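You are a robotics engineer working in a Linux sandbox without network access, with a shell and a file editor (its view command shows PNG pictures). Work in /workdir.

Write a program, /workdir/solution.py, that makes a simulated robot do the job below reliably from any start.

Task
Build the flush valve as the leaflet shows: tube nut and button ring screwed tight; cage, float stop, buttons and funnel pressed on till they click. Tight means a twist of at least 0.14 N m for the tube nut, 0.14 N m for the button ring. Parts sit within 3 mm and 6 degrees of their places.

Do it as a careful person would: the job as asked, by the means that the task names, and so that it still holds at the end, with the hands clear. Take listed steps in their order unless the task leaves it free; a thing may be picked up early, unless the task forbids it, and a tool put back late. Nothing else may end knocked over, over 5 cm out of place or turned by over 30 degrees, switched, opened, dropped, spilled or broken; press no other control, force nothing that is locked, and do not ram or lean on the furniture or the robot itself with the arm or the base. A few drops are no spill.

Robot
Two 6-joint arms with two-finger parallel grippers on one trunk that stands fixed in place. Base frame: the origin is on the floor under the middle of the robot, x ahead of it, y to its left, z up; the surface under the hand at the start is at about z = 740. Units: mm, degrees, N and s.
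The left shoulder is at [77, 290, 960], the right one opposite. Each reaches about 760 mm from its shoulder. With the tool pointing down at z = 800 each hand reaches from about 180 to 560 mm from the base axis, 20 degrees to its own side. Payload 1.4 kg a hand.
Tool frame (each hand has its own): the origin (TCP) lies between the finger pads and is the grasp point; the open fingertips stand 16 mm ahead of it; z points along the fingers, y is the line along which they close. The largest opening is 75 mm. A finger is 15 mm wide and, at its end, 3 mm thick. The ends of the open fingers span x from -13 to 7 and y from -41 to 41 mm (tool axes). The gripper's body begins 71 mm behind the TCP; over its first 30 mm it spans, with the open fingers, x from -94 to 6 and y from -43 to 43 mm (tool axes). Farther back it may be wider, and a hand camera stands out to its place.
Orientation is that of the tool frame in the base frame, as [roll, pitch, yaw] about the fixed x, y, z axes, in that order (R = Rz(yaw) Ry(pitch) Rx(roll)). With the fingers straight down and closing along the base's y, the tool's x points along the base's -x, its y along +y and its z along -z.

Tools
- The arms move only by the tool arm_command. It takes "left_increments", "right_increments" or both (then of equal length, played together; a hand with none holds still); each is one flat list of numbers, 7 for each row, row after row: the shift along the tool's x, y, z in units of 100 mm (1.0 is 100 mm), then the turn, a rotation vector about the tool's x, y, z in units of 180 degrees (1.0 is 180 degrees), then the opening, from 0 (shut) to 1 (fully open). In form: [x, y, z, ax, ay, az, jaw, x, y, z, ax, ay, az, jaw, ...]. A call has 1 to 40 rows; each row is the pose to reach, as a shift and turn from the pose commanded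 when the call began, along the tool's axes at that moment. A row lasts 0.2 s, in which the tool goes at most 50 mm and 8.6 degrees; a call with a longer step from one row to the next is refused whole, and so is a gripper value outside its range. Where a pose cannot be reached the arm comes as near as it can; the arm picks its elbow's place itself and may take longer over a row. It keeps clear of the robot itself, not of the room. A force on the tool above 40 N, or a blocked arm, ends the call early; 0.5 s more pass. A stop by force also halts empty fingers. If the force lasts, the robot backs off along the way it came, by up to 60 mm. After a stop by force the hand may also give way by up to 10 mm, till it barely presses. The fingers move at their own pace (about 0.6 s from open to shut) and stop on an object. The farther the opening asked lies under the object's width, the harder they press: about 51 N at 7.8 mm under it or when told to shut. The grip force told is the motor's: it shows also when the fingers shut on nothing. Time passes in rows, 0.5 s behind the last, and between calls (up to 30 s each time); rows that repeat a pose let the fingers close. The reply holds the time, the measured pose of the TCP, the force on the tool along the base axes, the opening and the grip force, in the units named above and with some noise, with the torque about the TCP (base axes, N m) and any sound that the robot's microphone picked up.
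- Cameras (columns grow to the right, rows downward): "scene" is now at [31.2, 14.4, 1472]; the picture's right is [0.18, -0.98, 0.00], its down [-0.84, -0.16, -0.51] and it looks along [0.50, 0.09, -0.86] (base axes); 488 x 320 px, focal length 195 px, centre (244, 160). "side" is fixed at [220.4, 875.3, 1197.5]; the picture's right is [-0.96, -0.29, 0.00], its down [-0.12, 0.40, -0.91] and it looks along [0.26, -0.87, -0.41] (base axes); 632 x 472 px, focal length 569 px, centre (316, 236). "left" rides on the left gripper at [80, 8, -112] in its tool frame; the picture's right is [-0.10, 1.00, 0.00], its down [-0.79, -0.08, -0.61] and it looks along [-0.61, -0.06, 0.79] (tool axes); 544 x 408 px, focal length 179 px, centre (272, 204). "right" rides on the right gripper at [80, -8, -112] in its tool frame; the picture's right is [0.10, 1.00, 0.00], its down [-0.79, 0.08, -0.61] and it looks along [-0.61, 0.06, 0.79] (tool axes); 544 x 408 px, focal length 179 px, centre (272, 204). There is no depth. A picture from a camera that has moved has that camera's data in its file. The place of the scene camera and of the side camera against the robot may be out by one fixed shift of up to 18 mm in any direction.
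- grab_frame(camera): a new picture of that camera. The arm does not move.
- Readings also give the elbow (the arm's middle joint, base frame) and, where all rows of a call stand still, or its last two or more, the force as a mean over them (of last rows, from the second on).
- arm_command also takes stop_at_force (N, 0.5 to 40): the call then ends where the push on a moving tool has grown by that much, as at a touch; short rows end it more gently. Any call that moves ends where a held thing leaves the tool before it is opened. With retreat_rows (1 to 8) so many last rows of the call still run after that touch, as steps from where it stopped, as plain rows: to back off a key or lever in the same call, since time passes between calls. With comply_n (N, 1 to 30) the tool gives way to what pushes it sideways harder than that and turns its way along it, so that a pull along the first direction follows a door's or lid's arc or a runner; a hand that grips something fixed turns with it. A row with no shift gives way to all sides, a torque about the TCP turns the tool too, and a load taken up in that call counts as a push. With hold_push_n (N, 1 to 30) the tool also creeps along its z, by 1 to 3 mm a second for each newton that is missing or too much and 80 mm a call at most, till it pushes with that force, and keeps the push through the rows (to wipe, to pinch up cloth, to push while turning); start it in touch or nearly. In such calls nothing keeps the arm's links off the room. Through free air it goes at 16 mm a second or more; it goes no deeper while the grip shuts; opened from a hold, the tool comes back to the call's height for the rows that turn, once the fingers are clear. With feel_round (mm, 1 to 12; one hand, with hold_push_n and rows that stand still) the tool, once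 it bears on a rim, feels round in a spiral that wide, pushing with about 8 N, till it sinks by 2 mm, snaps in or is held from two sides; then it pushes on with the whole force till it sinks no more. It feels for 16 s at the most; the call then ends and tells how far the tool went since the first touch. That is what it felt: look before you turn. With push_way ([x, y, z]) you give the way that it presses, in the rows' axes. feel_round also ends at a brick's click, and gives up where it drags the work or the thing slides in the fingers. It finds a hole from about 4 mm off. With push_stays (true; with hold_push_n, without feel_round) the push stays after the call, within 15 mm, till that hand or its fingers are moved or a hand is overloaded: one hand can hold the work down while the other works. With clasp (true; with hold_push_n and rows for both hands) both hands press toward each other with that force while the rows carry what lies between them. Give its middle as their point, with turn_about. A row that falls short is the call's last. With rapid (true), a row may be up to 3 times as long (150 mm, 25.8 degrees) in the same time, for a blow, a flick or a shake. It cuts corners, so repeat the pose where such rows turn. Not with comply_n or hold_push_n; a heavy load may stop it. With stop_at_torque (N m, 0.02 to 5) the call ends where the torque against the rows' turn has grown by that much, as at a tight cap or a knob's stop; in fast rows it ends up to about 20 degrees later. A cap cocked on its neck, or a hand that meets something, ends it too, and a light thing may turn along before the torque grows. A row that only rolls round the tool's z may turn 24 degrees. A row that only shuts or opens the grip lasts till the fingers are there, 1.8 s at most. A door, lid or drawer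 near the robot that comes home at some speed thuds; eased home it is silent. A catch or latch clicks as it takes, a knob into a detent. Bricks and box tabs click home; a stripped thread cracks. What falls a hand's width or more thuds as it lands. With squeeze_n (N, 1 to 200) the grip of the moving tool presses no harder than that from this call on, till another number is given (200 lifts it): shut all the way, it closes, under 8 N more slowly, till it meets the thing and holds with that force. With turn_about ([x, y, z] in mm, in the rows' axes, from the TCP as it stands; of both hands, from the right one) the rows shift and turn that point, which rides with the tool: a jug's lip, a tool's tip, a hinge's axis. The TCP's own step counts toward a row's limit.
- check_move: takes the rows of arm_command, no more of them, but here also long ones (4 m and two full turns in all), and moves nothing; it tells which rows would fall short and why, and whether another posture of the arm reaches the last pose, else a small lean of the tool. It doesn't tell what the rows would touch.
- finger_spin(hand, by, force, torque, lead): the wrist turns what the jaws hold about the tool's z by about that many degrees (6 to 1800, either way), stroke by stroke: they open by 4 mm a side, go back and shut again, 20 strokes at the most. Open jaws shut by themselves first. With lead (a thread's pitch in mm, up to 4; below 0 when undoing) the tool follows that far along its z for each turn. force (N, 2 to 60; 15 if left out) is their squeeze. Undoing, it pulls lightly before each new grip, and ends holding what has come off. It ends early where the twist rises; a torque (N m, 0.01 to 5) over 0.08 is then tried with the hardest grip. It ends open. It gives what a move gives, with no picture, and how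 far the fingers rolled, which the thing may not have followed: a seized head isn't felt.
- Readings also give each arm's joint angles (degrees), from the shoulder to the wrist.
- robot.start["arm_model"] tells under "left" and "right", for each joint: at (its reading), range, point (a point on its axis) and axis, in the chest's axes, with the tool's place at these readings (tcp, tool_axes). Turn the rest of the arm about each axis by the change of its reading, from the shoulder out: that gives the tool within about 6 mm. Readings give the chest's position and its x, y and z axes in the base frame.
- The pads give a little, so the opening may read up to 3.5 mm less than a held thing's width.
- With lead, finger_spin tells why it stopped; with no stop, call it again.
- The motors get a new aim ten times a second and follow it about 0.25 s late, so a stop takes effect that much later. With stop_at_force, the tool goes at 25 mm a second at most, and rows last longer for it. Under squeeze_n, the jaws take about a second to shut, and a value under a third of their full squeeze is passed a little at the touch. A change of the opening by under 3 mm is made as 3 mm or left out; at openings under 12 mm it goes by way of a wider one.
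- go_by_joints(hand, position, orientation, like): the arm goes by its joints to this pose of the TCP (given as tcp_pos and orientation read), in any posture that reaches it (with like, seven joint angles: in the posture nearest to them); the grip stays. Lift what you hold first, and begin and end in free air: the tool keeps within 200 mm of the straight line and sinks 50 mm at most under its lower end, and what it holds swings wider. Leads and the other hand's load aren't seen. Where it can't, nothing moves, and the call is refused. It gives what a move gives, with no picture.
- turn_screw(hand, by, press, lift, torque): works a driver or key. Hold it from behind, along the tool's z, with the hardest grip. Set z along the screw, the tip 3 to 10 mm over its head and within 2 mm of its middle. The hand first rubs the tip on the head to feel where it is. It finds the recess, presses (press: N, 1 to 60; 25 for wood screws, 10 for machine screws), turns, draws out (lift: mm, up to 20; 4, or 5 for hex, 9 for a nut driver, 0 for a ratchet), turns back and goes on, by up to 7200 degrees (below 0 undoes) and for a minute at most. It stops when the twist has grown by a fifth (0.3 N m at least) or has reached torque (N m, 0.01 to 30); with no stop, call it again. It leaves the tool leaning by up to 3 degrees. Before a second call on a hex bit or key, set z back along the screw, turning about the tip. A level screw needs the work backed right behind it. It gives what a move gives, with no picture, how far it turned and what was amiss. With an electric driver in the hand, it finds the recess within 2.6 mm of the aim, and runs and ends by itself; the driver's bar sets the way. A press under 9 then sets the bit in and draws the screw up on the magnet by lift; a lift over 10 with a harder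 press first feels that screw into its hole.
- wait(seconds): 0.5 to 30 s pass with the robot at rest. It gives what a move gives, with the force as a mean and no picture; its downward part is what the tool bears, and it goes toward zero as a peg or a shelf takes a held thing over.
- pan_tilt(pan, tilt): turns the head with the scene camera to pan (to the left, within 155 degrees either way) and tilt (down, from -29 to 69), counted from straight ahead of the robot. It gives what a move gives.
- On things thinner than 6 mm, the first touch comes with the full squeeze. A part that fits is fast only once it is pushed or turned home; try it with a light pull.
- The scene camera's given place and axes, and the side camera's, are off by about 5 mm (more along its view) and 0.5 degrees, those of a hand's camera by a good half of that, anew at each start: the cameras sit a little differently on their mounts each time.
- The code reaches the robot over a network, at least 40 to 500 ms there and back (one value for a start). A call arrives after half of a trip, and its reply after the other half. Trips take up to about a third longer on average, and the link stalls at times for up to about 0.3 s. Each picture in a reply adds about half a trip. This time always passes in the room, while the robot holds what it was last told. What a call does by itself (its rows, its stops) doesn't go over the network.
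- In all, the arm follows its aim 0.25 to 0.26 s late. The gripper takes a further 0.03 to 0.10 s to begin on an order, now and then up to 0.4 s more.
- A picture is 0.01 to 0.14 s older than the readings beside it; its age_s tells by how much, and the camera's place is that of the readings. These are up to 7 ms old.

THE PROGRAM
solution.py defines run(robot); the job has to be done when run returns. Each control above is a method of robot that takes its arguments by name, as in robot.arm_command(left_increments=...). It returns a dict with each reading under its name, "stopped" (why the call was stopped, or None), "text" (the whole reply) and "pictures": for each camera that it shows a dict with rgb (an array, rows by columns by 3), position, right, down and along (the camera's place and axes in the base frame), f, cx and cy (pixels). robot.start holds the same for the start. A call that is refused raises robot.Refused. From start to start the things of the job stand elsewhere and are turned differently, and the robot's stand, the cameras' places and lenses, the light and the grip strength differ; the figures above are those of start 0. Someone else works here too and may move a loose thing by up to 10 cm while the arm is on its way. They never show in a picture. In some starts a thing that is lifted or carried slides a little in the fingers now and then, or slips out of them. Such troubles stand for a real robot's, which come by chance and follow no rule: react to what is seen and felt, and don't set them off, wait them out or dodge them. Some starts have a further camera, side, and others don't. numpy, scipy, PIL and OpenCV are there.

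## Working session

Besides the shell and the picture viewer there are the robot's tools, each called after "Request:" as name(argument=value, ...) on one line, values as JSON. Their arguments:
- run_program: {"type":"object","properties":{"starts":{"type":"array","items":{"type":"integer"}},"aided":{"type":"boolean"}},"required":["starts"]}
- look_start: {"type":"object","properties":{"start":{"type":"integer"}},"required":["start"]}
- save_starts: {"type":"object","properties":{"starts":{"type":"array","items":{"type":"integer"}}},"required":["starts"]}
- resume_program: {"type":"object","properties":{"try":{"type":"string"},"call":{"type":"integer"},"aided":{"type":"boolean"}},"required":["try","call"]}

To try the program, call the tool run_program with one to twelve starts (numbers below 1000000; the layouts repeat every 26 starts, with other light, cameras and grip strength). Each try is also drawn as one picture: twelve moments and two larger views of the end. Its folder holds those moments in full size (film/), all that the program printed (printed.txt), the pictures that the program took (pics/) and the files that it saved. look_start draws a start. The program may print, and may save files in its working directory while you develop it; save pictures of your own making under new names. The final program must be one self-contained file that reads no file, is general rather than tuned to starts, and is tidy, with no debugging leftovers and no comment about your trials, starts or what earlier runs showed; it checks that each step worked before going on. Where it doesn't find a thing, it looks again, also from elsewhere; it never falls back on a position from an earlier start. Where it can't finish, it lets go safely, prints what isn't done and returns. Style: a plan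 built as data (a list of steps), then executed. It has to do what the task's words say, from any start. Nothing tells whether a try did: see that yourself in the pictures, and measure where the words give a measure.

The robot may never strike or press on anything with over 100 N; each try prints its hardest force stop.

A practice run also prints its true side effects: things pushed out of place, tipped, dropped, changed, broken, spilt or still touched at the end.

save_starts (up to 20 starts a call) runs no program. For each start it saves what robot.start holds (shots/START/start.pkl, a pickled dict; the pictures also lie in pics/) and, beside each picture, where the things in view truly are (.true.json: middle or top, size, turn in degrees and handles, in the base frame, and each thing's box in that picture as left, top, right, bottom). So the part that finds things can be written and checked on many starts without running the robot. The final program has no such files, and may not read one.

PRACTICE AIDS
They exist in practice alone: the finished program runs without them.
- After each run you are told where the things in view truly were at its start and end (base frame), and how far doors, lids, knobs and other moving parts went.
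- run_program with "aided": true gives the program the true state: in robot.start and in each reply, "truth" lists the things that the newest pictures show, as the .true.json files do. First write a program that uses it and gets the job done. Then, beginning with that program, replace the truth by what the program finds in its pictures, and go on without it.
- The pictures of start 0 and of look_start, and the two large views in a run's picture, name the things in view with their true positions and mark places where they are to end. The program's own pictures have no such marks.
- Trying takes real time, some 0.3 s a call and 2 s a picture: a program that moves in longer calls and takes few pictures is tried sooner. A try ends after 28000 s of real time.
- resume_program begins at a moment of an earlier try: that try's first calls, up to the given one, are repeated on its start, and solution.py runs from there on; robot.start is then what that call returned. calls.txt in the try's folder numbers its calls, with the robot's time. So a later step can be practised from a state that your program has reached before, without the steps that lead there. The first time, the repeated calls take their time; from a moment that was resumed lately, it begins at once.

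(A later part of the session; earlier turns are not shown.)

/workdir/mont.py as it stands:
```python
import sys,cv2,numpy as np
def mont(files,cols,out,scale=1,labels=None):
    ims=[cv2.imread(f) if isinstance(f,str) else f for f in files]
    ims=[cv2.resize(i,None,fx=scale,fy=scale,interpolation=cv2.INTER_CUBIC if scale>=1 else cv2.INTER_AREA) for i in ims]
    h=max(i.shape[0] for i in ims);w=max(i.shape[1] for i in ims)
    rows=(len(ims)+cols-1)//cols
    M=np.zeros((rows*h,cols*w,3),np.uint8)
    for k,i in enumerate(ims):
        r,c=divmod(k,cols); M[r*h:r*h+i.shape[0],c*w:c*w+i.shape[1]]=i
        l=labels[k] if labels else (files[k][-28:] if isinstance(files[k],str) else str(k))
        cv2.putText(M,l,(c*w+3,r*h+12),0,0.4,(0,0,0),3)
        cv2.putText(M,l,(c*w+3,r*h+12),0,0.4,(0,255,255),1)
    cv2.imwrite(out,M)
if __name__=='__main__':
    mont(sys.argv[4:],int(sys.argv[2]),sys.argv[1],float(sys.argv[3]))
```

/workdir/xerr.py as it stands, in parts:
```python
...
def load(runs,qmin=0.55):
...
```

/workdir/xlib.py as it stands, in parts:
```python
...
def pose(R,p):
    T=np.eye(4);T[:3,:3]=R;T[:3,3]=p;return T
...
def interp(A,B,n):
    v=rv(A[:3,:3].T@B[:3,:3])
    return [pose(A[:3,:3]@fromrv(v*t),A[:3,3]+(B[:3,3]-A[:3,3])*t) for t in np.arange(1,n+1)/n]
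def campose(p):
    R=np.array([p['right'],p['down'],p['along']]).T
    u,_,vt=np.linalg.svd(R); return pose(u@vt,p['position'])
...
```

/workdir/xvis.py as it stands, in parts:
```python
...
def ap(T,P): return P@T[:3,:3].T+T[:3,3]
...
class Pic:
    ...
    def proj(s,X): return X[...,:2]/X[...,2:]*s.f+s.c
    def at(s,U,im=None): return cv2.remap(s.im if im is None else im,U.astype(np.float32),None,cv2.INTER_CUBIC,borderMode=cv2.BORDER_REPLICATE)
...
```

View /workdir/start0/pics/000_side.png

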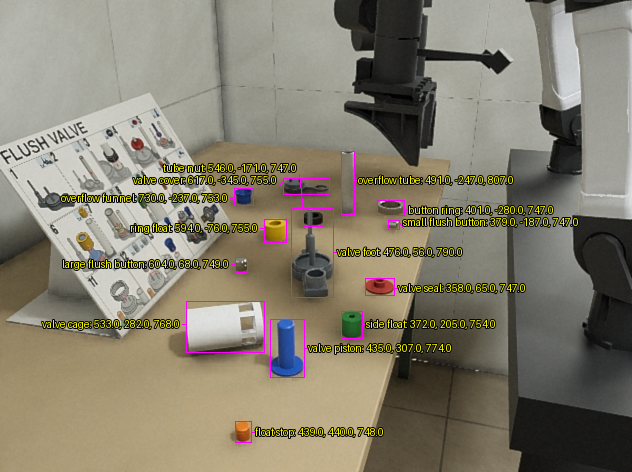

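View /workdir/start0/pics/000_scene.png

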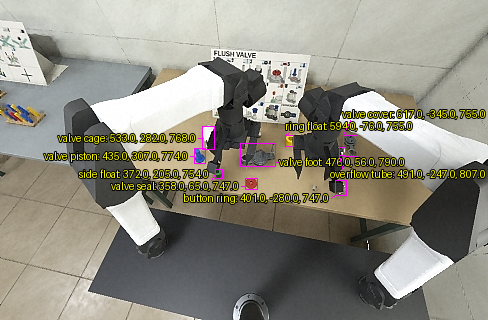

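```bash
cd /workdir; ls runs/005_start1/pics; python3 -c "
import pickle
S=pickle.load(open('runs/005_start1/shots.pkl','rb'))
for i,p in enumerate(S): print(i,p['cam'],p['tag'],p['position'])
S=pickle.load(open('runs/007_start1/shots.pkl','rb'))
print([(i,p['cam'][0],p['tag']) for i,p in enumerate(S)])
"; cat runs/007_start1/solution.py
```

```text
000_left.json
000_left.png
000_right.json
000_right.png
000_scene.json
000_scene.png
000_side.json
000_side.png
003_left.json
003_left.png
006_left.json
006_left.png
008_left.json
008_left.png
010_left.json
010_left.png
013_left.json
013_left.png
015_left.json
015_left.png
017_left.json
017_left.png
019_left.json
019_left.png
022_left.json
022_left.png
028_right.json
028_right.png
031_right.json
031_right.png
033_right.json
033_right.png
035_right.json
035_right.png
038_right.json
038_right.png
040_right.json
040_right.png
042_right.json
042_right.png
045_right.json
045_right.png
0 left 160,970 [ 450.3  127.3 1031.9]
1 left 160,915 [477.7 125.2 974.9]
2 left 160,865 [492.6 124.7 925.1]
3 left 80,865 [458.5  48.3 923.6]
4 left 80,915 [445.6  50.  961.8]
5 left 80,970 [444.5  50.5 977.9]
6 left 0,970 [443.   47.6 981.1]
7 left 0,915 [412.2  51.7 921.2]
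8 left 0,865 [405.   49.5 878.8]
9 right -160,970 [ 478.1 -209.3 1023.8]
10 right -160,915 [ 495.  -210.5  974.6]
11 right -80,865 [ 474.4 -131.4  920.6]
12 right -80,915 [ 485.1 -130.4  977.2]
13 right -80,970 [ 454.5 -129.9 1023.4]
14 right 0,970 [ 444.8  -94.3 1023.8]
15 right 0,915 [453.  -93.4 969.4]
16 right 0,865 [471.2 -95.7 921.9]
[(0, 'l', 'valve seal above'), (1, 'l', 'valve seal shut'), (2, 'l', 'valve seal held'), (3, 'r', 'valve seal side'), (4, 'r', 'valve seal obl'), (5, 'r', 'valve seal under'), (6, 'l', 'valve piston above'), (7, 'l', 'valve piston shut'), (8, 'l', 'valve piston held'), (9, 'r', 'valve piston side'), (10, 'r', 'valve piston obl'), (11, 'r', 'valve piston under'), (12, 'r', 'ring float above'), (13, 'r', 'ring float shut'), (14, 'r', 'ring float held'), (15, 'l', 'ring float side'), (16, 'l', 'ring float obl'), (17, 'l', 'ring float under'), (18, 'r', 'overflow tube above'), (19, 'r', 'overflow tube shut'), (20, 'r', 'overflow tube held'), (21, 'l', 'overflow tube side'), (22, 'l', 'overflow tube obl'), (23, 'l', 'overflow tube under'), (24, 'l', 'side float above'), (25, 'l', 'side float shut'), (26, 'l', 'side float held'), (27, 'r', 'side float side'), (28, 'r', 'side float obl'), (29, 'r', 'side float under'), (30, 'r', 'valve cover above'), (31, 'r', 'valve cover shut'), (32, 'r', 'valve cover held'), (33, 'l', 'valve cover side'), (34, 'l', 'valve cover obl'), (35, 'l', 'valve cover under'), (36, 'r', 'tube nut above'), (37, 'r', 'tube nut shut'), (38, 'r', 'tube nut held'), (39, 'l', 'tube nut side'), (40, 'l', 'tube nut obl'), (41, 'l', 'tube nut under'), (42, 'l', 'valve cage above'), (43, 'l', 'valve cage shut'), (44, 'l', 'valve cage held'), (45, 'r', 'valve cage side'), (46, 'r', 'valve cage obl'), (47, 'r', 'valve cage under'),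 (48, 'l', 'float stop above'), (49, 'l', 'float stop shut'), (50, 'l', 'float stop held'), (51, 'r', 'float stop side'), (52, 'r', 'float stop obl'), (53, 'r', 'float stop under'), (54, 'r', 'button ring above'), (55, 'r', 'button ring shut'), (56, 'r', 'button ring held'), (57, 'l', 'button ring side'), (58, 'l', 'button ring obl'), (59, 'l', 'button ring under'), (60, 'r', 'large flush button above'), (61, 'r', 'large flush button shut'), (62, 'r', 'large flush button held'), (63, 'l', 'large flush button side'), (64, 'l', 'large flush button obl'), (65, 'l', 'large flush button under'), (66, 'r', 'small flush button above'), (67, 'r', 'small flush button shut'), (68, 'r', 'small flush button held'), (69, 'l', 'small flush button side'), (70, 'l', 'small flush button obl'), (71, 'l', 'small flush button under'), (72, 'r', 'overflow funnel above'), (73, 'r', 'overflow funnel shut'), (74, 'r', 'overflow funnel held'), (75, 'l', 'overflow funnel side'), (76, 'l', 'overflow funnel obl'), (77, 'l', 'overflow funnel under')]
import sys; sys.path.insert(0,'/workdir')
from xlib import *
BASE={h:np.array([60,300*SIDE[h]]) for h in SIDE}
def settle(b,h,T,n=2):
    for i in range(n):
        E=inv(b.T(h))@T
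        if np.linalg.norm(E[:3,3])<0.7: break
        b.line(h,b.cmd[h]@E,hold=1)
def run(robot):
    b=Bot(robot); T0=dict(b.truth)
    park={h:pose(down(0,20),[330,380*SIDE[h],1000]) for h in SIDE}
    for h in SIDE: b.joint(h,park[h])
    for n,t in T0.items():
        if n=='leaflet': continue
        c=np.array(t['centre']); h='left' if c[1]>0 else 'right'; o='left' if h=='right' else 'right'; s=SIDE[h]
        az=deg(np.arctan2(*(c[:2]-BASE[h])[::-1])); hd=az; z=max(756,t['foot_top_z'][1]-8)
        if n in('valve foot',): continue
        if t['tilt']>45 or n=='valve cover':
            hd=t['yaw']+(90 if n!='valve cover' else 0); hd=az+(hd-az+90)%180-90; z=max(760,c[2]+6)
            if n=='valve cover': c=c-26*rz(t['yaw'])[:,0]
        for lean in range(0,40,5):
            G=pose(down(hd,lean),[c[0],c[1],max(z,760)]); A=G.copy(); A[2,3]=915
            if margin(h,A)>2: break
        b.log(n,h,hd,lean)
        b.joint(h,A,jaw=1); B=G.copy(); B[2,3]+=35; b.line(h,B,hold=1); settle(b,h,B); b.snap(h,n+' above')
        C=b.cmd[h].copy(); C[2,3]-=35; b.line(h,C,mm=10,hold=1,stop_at_force=8)
        b.log('  at',b.T(h)[:3,3]-G[:3,3],b.F(h))
        b.line(h,b.cmd[h],jaw=0,hold=5,squeeze_n=20); b.log('  open',b.r[h+'_opening'],b.r[h+'_gripper_force']); Gc=b.cmd[h].copy()
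        b.snap(h,n+' shut')
        b.line(h,A,hold=1); b.snap(h,n+' held')
        V=pose(down(s*70,80),[400,10*s,1070]); P=V[:3,:3]@[78,0,-22]+V[:3,3]
        b.joint(h,pose(down(-s*20,80)@rz(-s*90),P+[-40,s*120,0]))
        b.joint(o,V,jaw=0)
        for k,R in dict(side=down(-s*20,85)@rz(-s*90),obl=down(-s*60,85)@rz(-s*90),under=down(-s*95,85)@rz(-s*90)).items():
            T=pose(R,P)
            if margin(h,T)<2: b.log('  no',k,ik(h,T)); continue
            b.joint(h,T,hold=2); b.snap(o,n+' '+k)
        b.joint(o,park[o],jaw=1)
        b.joint(h,A); C=Gc.copy(); C[2,3]+=2; b.line(h,C,mm=15,hold=1); b.line(h,b.cmd[h],jaw=1,hold=3); b.line(h,A); b.joint(h,park[h])
        b.save()
```

```bash
cd /workdir; cat > t3.py <<'E'
import pickle,cv2,numpy as np
from mont import mont
S=pickle.load(open('runs/005_start1/shots.pkl','rb'))
mont([S[i]['rgb'][::-1,::-1,::-1].copy() for i in (1,2,7,8,15,16)],3,'v/a.png',1)
S=pickle.load(open('runs/007_start1/shots.pkl','rb'))
L=[];lab=[]
for i,p in enumerate(S):
    if p['tag'].split()[-1] in('side','obl','under') and not any(k in p['tag'] for k in('piston','tube','small')):
        L.append(p['rgb'][::-1,::-1,::-1][110:300,170:380].copy()); lab.append(p['tag'])
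mont(L,6,'v/b.png',1.5,lab)
E
python3 t3.py
```

```text
(no output)
```

View /workdir/v/a.png

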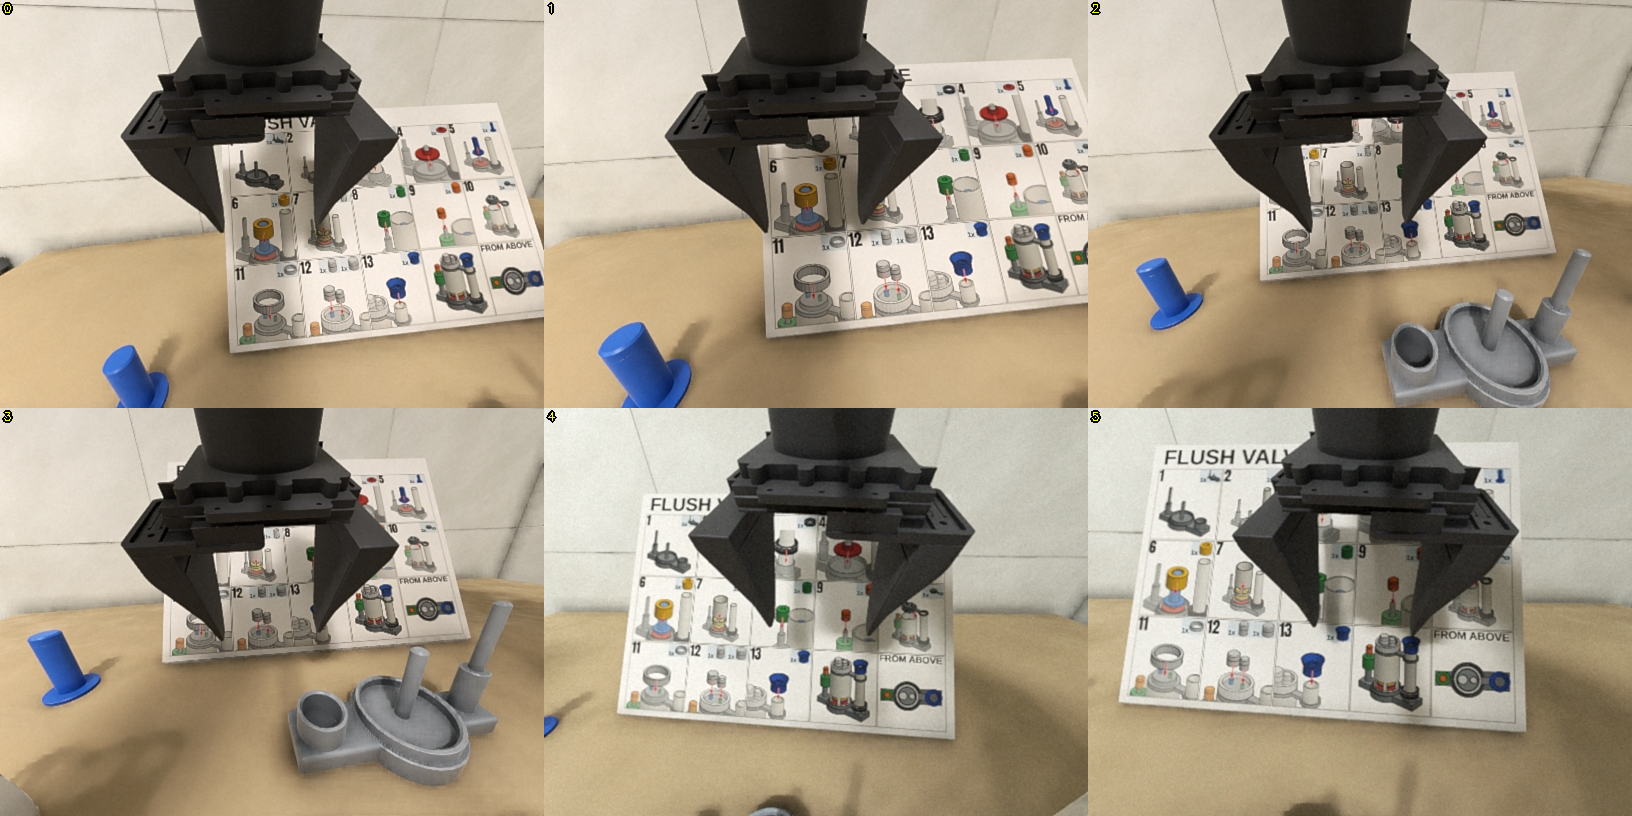

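View /workdir/v/b.png

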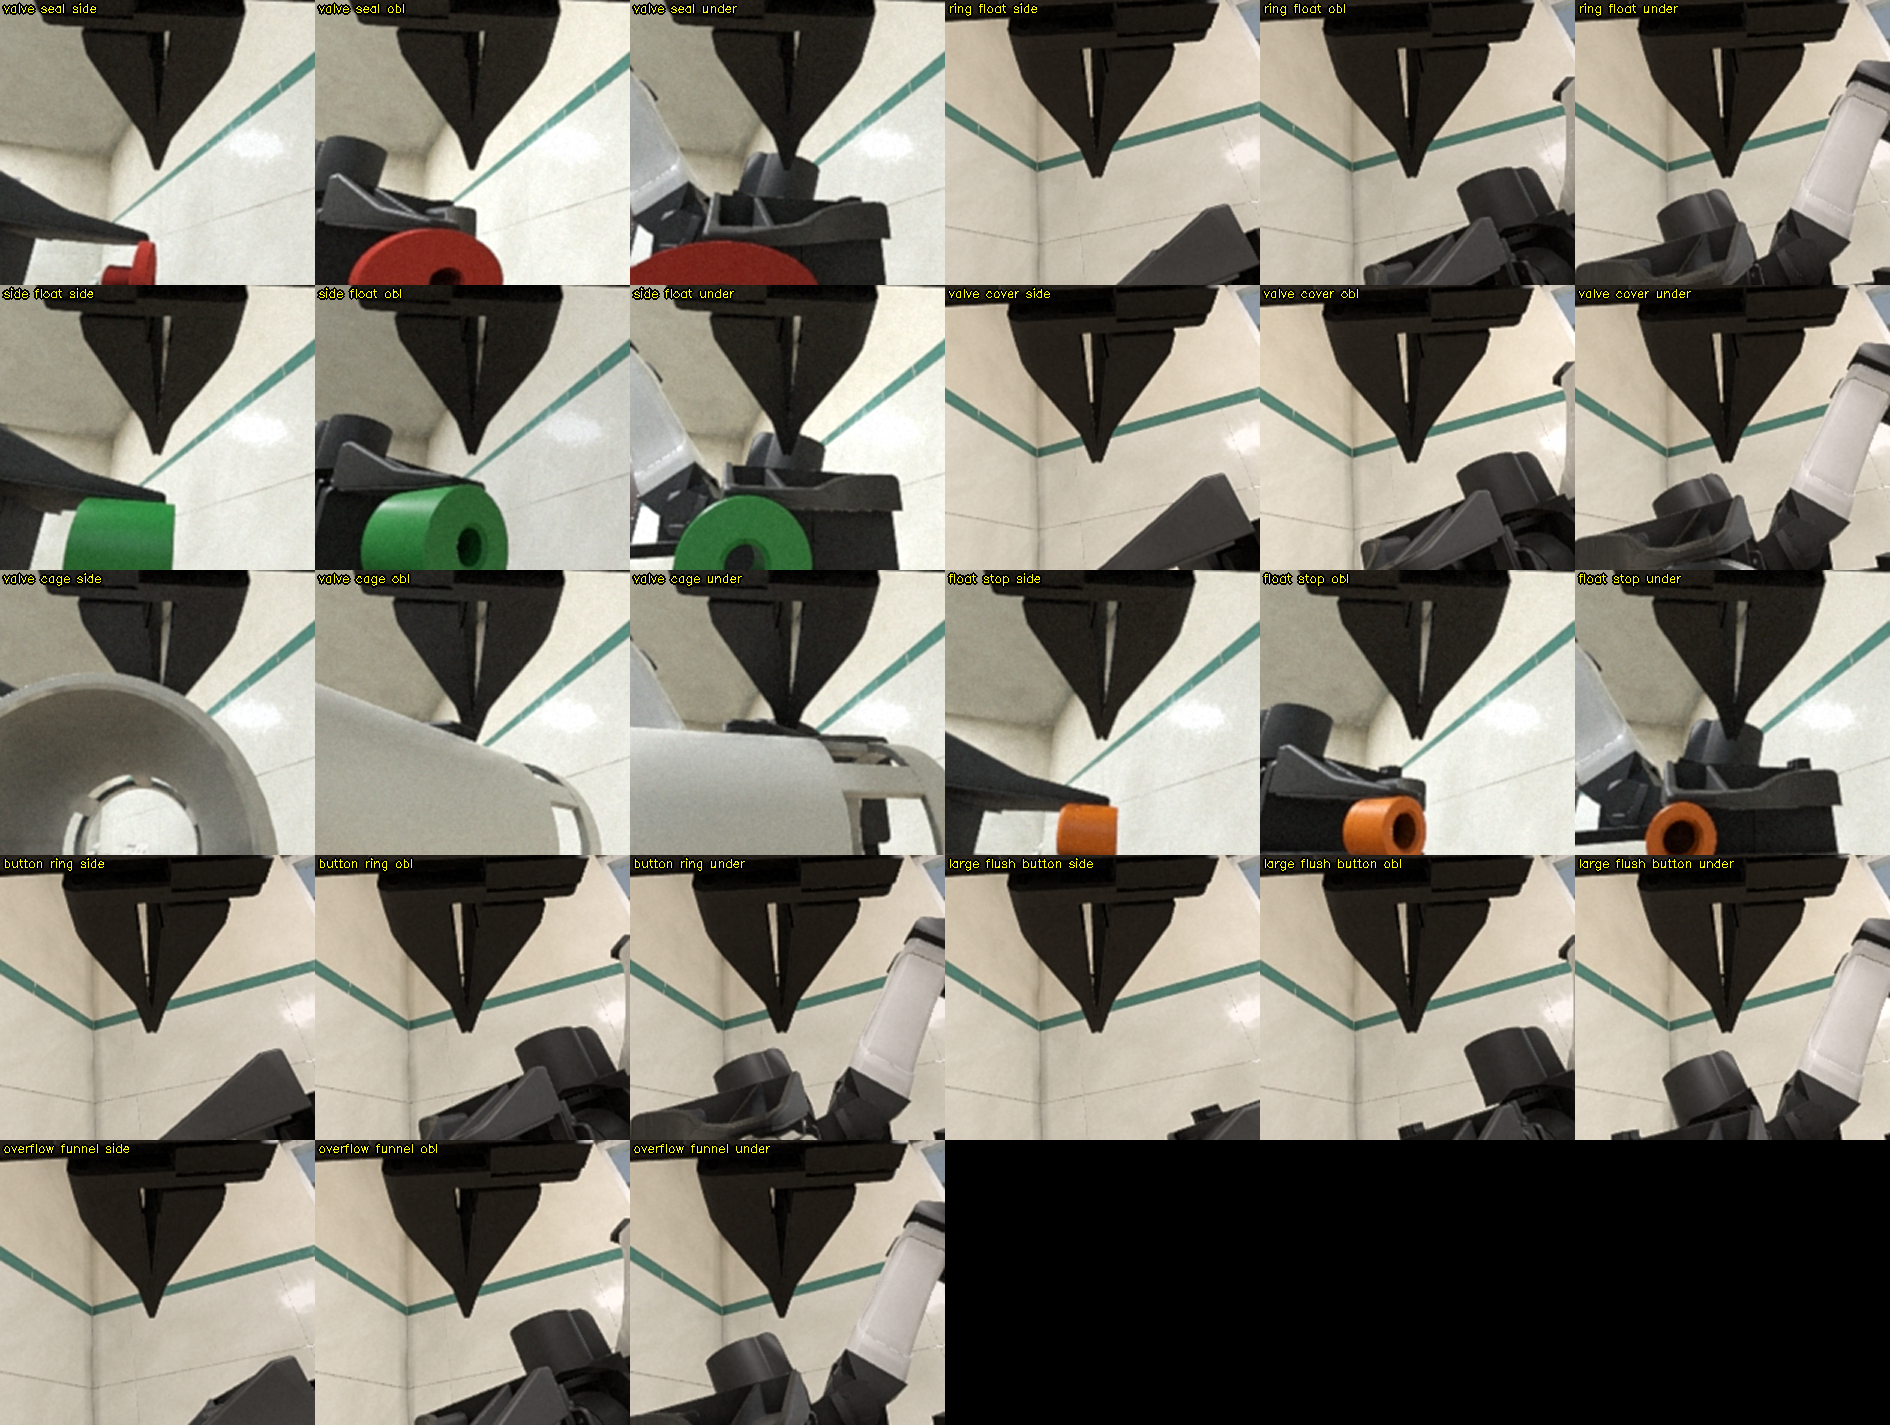

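```bash
cd /workdir; cat > t3.py <<'E'
import pickle,cv2,numpy as np
from mont import mont
L=[]
for s in range(40):
    L.append(cv2.imread(f'shots/{s}/pics/000_scene.png')[30:230,70:420])
mont(L[:30],5,'v/a.png',1.1)
S=pickle.load(open('runs/007_start1/shots.pkl','rb'))
L=[];lab=[]
for i in (0,1,12,13,54,55):
    p=S[i]; im=p['rgb'][::-1,::-1,::-1][40:250,110:440].astype(float)
    L.append((255*(im/255)**.6).astype(np.uint8)); lab.append(p['tag']+p['cam'])
mont(L,2,'v/b.png',2.5,lab)
E
ls shots/0/pics; python3 t3.py
```

```text
000_left.json
000_left.png
000_left.true.json
000_right.json
000_right.png
000_right.true.json
000_scene.json
000_scene.png
000_scene.true.json
000_side.json
000_side.png
000_side.true.json
```

View /workdir/v/a.png

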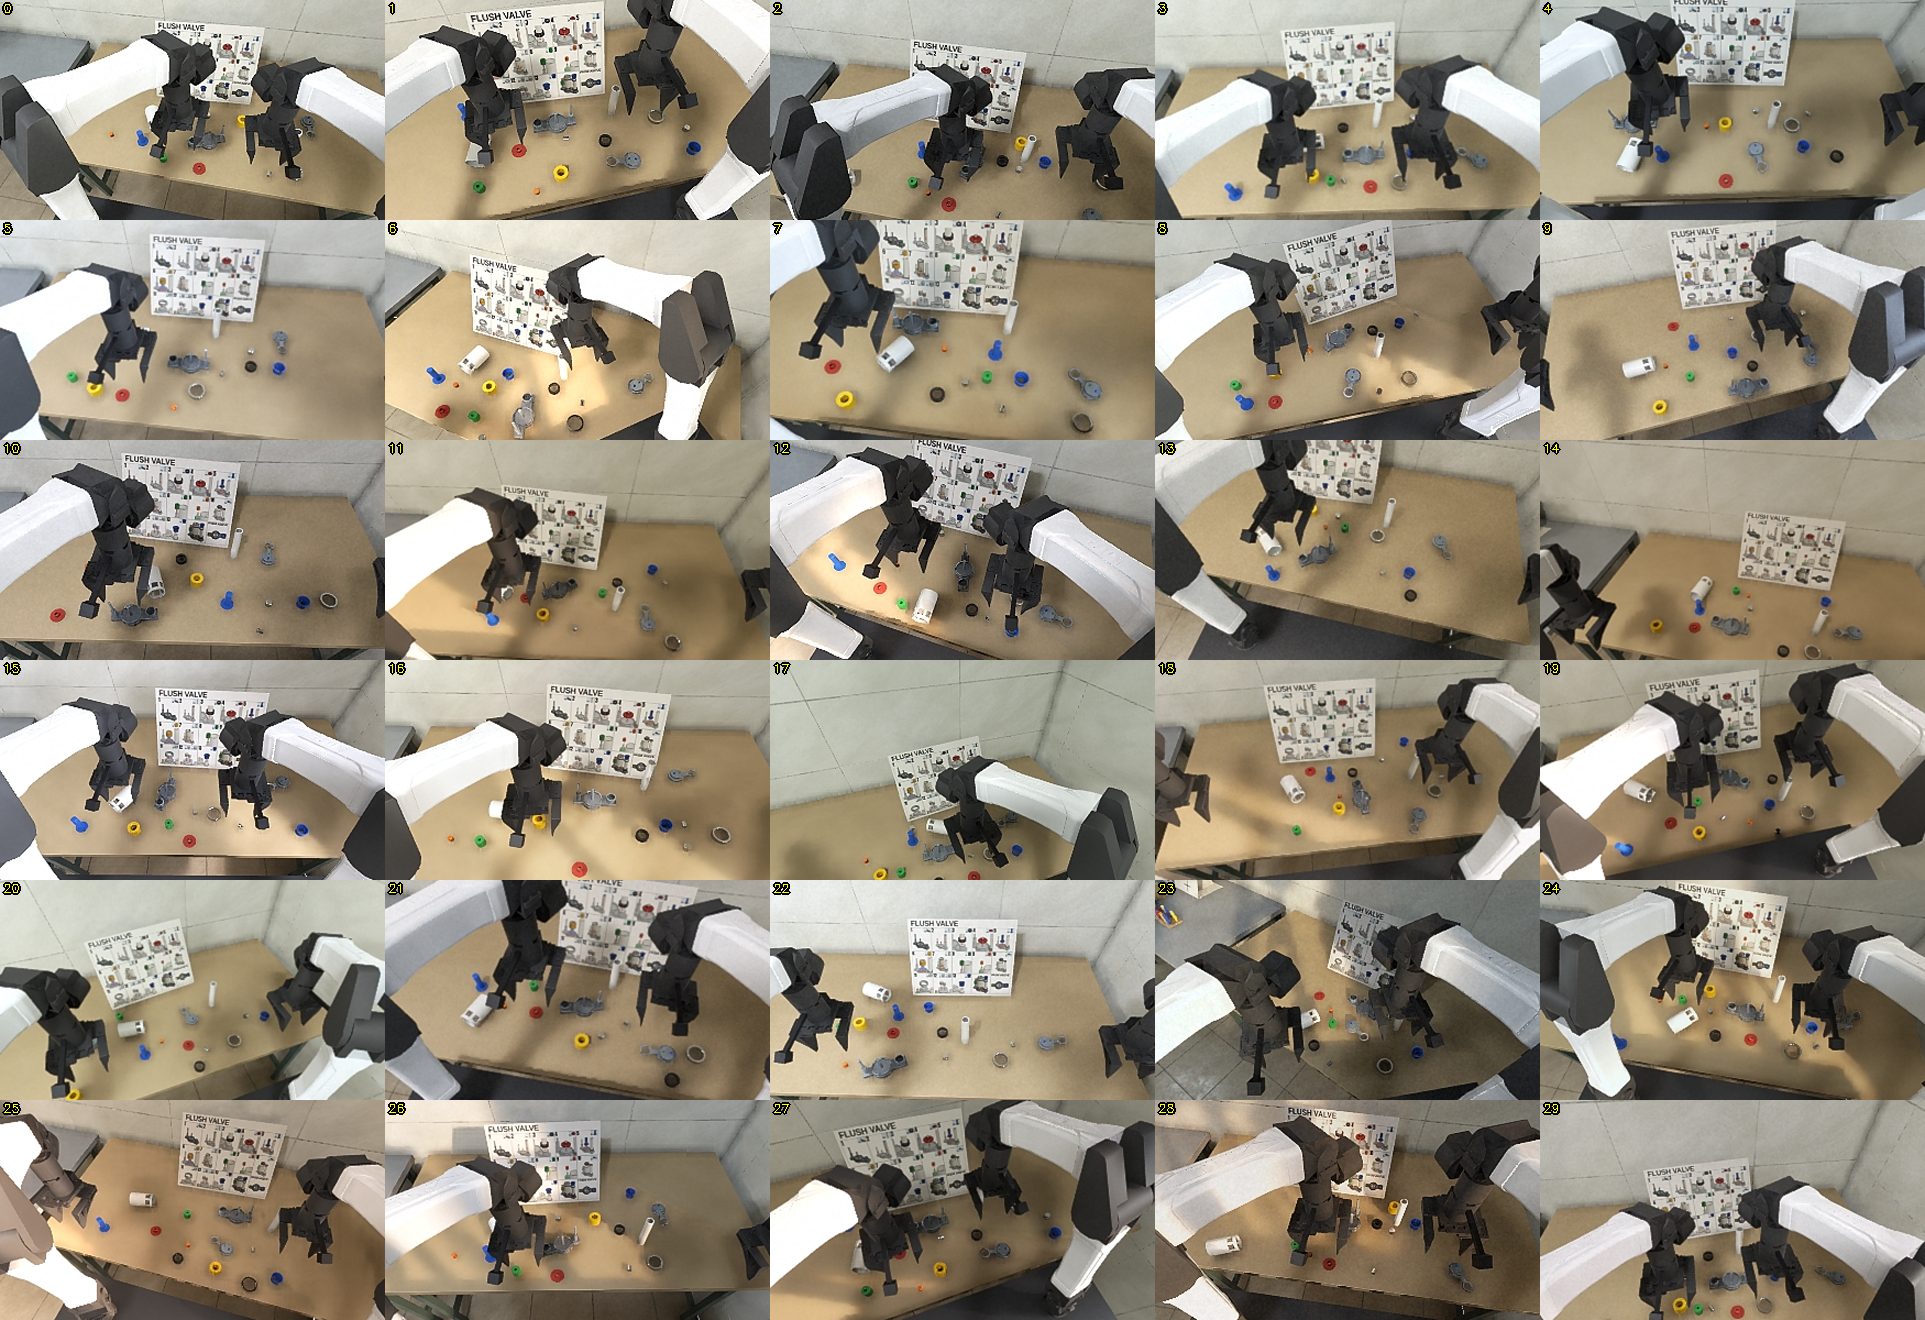

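View /workdir/v/b.png

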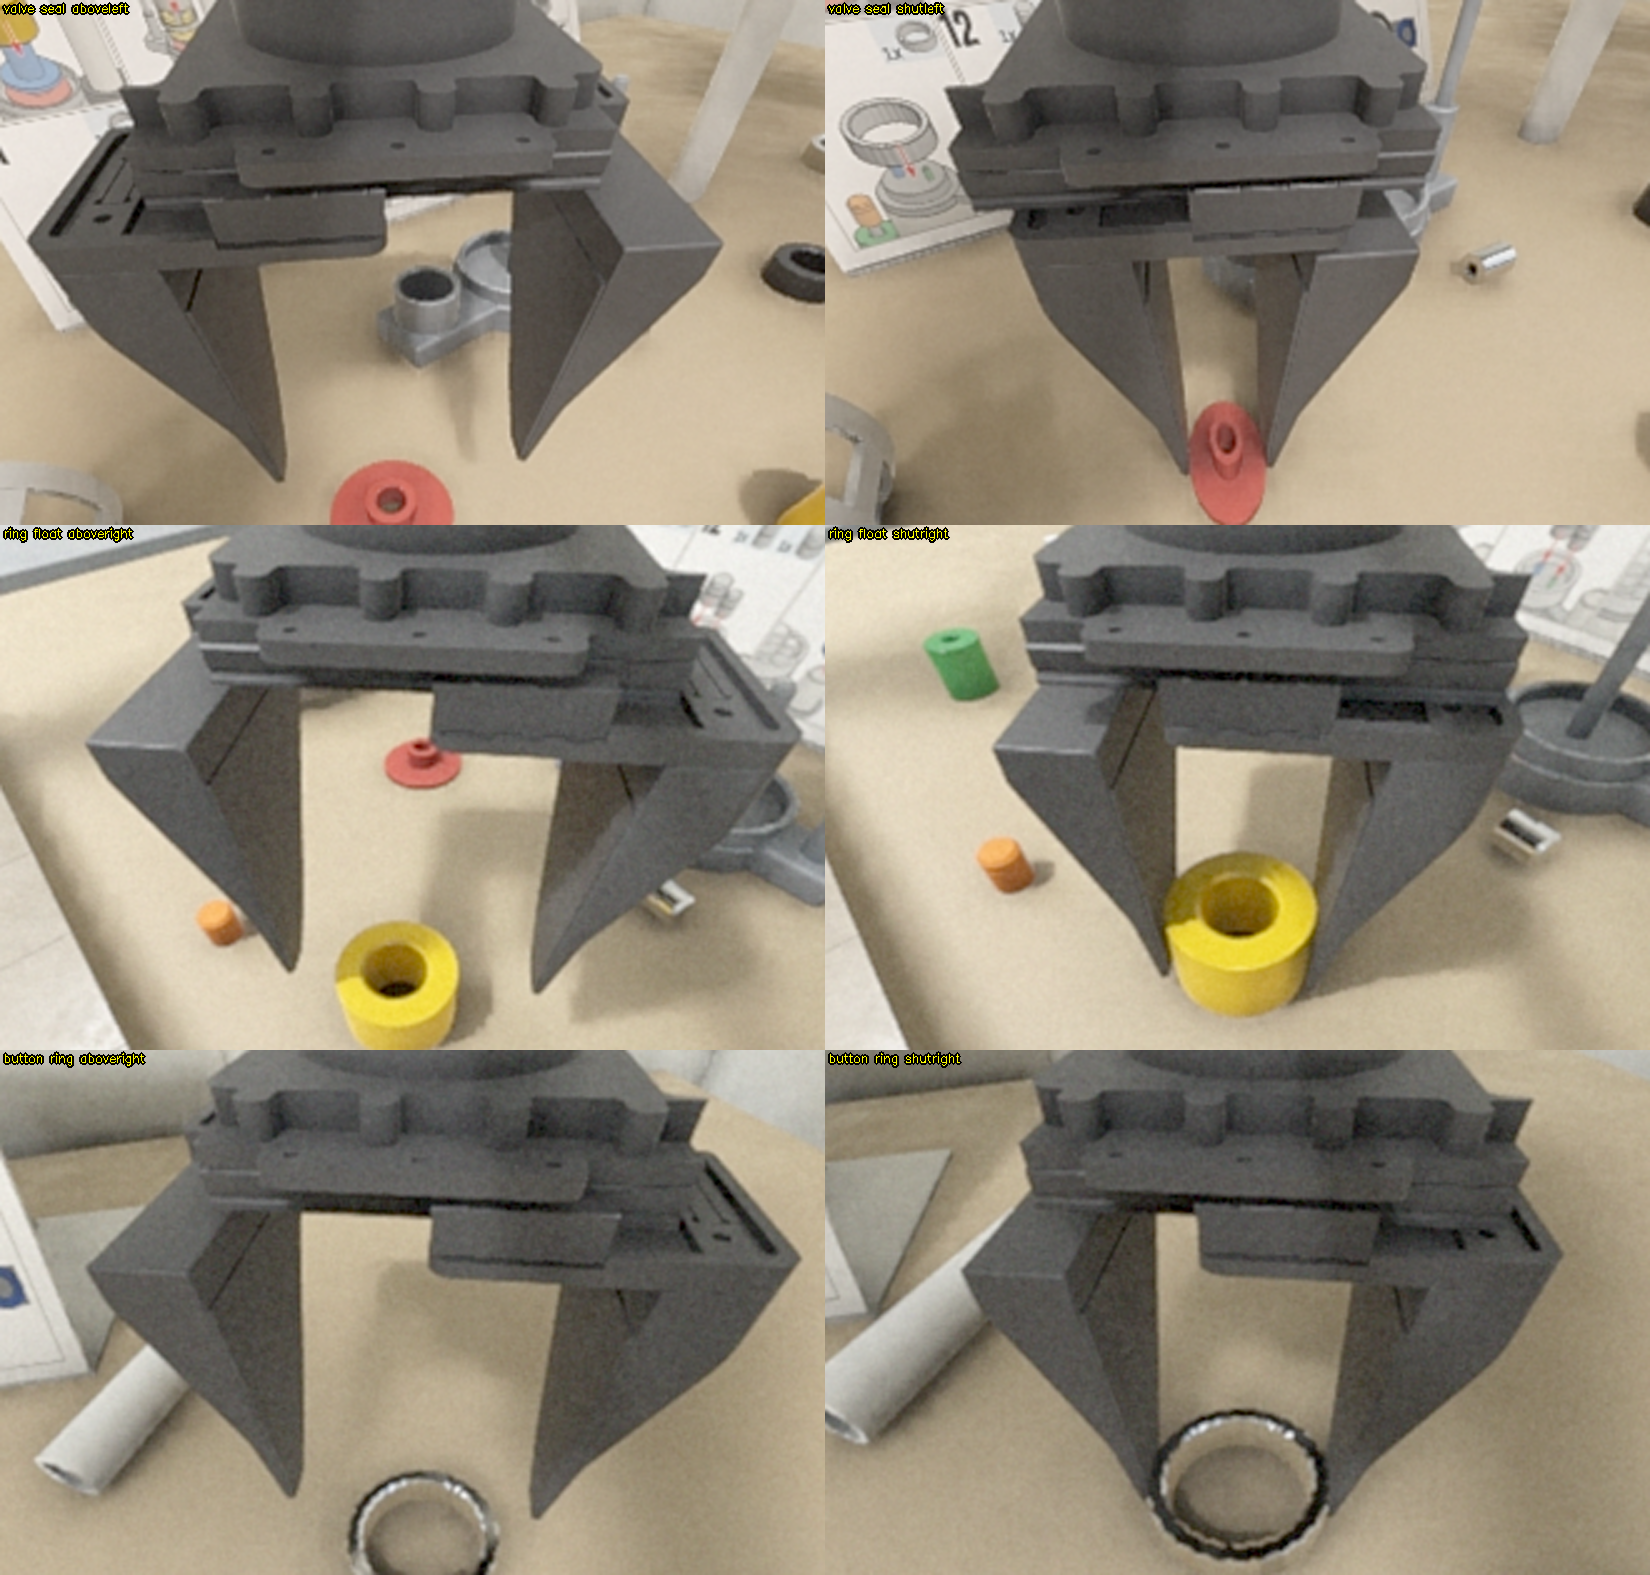

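```bash
cd /workdir; cat > xfing.py <<'E'
from xmod import *
from scipy.optimize import least_squares
D_=[]
def add(p,r,h,key):
    T=pose(Rot.from_euler('xyz',r[h+'_orientation'],degrees=True).as_matrix(),r[h+'_tcp_pos'])
    D_.append(dict(pic=Pic(p),M=inv(T)@campose(p),w=r[h+'_opening'],key=key,h=h))
for s in range(40):
    r=pickle.load(open(f'shots/{s}/start.pkl','rb'))
    for h in SIDE: add(r['pictures'][h],r,h,(s,h))
print('start z',np.percentile([pickle.load(open(f'shots/{s}/start.pkl','rb'))[h+'_tcp_pos'] for s in range(40) for h in SIDE],[0,50,100],axis=0))
for h in SIDE:
    print(h,np.mean([d['M'][:3,3] for d in D_ if d['h']==h],0),np.std([d['M'][:3,3] for d in D_ if d['h']==h],0),np.std([rv(d['M'][:3,:3]@D_[SIDE[h]<0]['M'][:3,:3].T) for d in D_ if d['h']==h],0),np.percentile([d['pic'].f for d in D_],[0,50,100]),set(d['w'] for d in D_))
# silhouettes back-projected
im=np.full((900,1800,3),255,np.uint8)
for d in D_:
    pic=d['pic'];M=d['M'];g=pic.im.max(2)
    for s in(-1,1):
        for kind in(0,1):
            z=np.arange(-50,19,1.) 
            if kind==0: P=np.c_[7+0*z,s*(37.5+np.interp(z,[-48,-33,8,16],[25,20,4,2])),z]; Dv=np.array([0,s,0.])
            else: P=np.c_[np.interp(z,[-60,-37,8,16],[-80,-55,-12,-3]),s*37.5+0*z,z]; Dv=np.array([-1.,0,1])/1.414
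            t=np.arange(-10,10,.25)*(1 if kind==0 else 2.5); X=P[:,None]+t[None,:,None]*Dv; U=pic.proj(ap(inv(M),X)); V=pic.at(U,g); G=V[:,4:]-V[:,:-4]; j=G.argmax(1)+2
            for x,q in zip(X[np.arange(len(j)),j],G.max(1)):
                if q>25:
                    u=(300*(s>0)+600*(d['h']=='right')*0+ (abs(x[1])-37.5)*8+30,450+x[2]*7) if kind==0 else (1200+450*(s>0)+x[0]*7,450+x[2]*7)
                    cv2.circle(im,(int(u[0]),int(u[1])),1,(255,0,0) if d['h']=='left' else (0,0,255))
cv2.imwrite('v/a.png',im[:700])
E
python3 xfing.py
```

```text
start z [[ 230.7  -494.9   959.7 ]
 [ 296.9    13.5   963.95]
 [ 375.6   472.2  1028.5 ]]
left [  79.91    7.92 -111.46] [0.7  0.55 0.23] [0.04 0.05 0.04] [179.2 179.2 179.2] {75.1, 75.0, 74.9}
right [  80.05   -7.87 -110.78] [0.38 0.22 0.52] [0.05 0.06 0.05] [179.2 179.2 179.2] {75.1, 75.0, 74.9}
```

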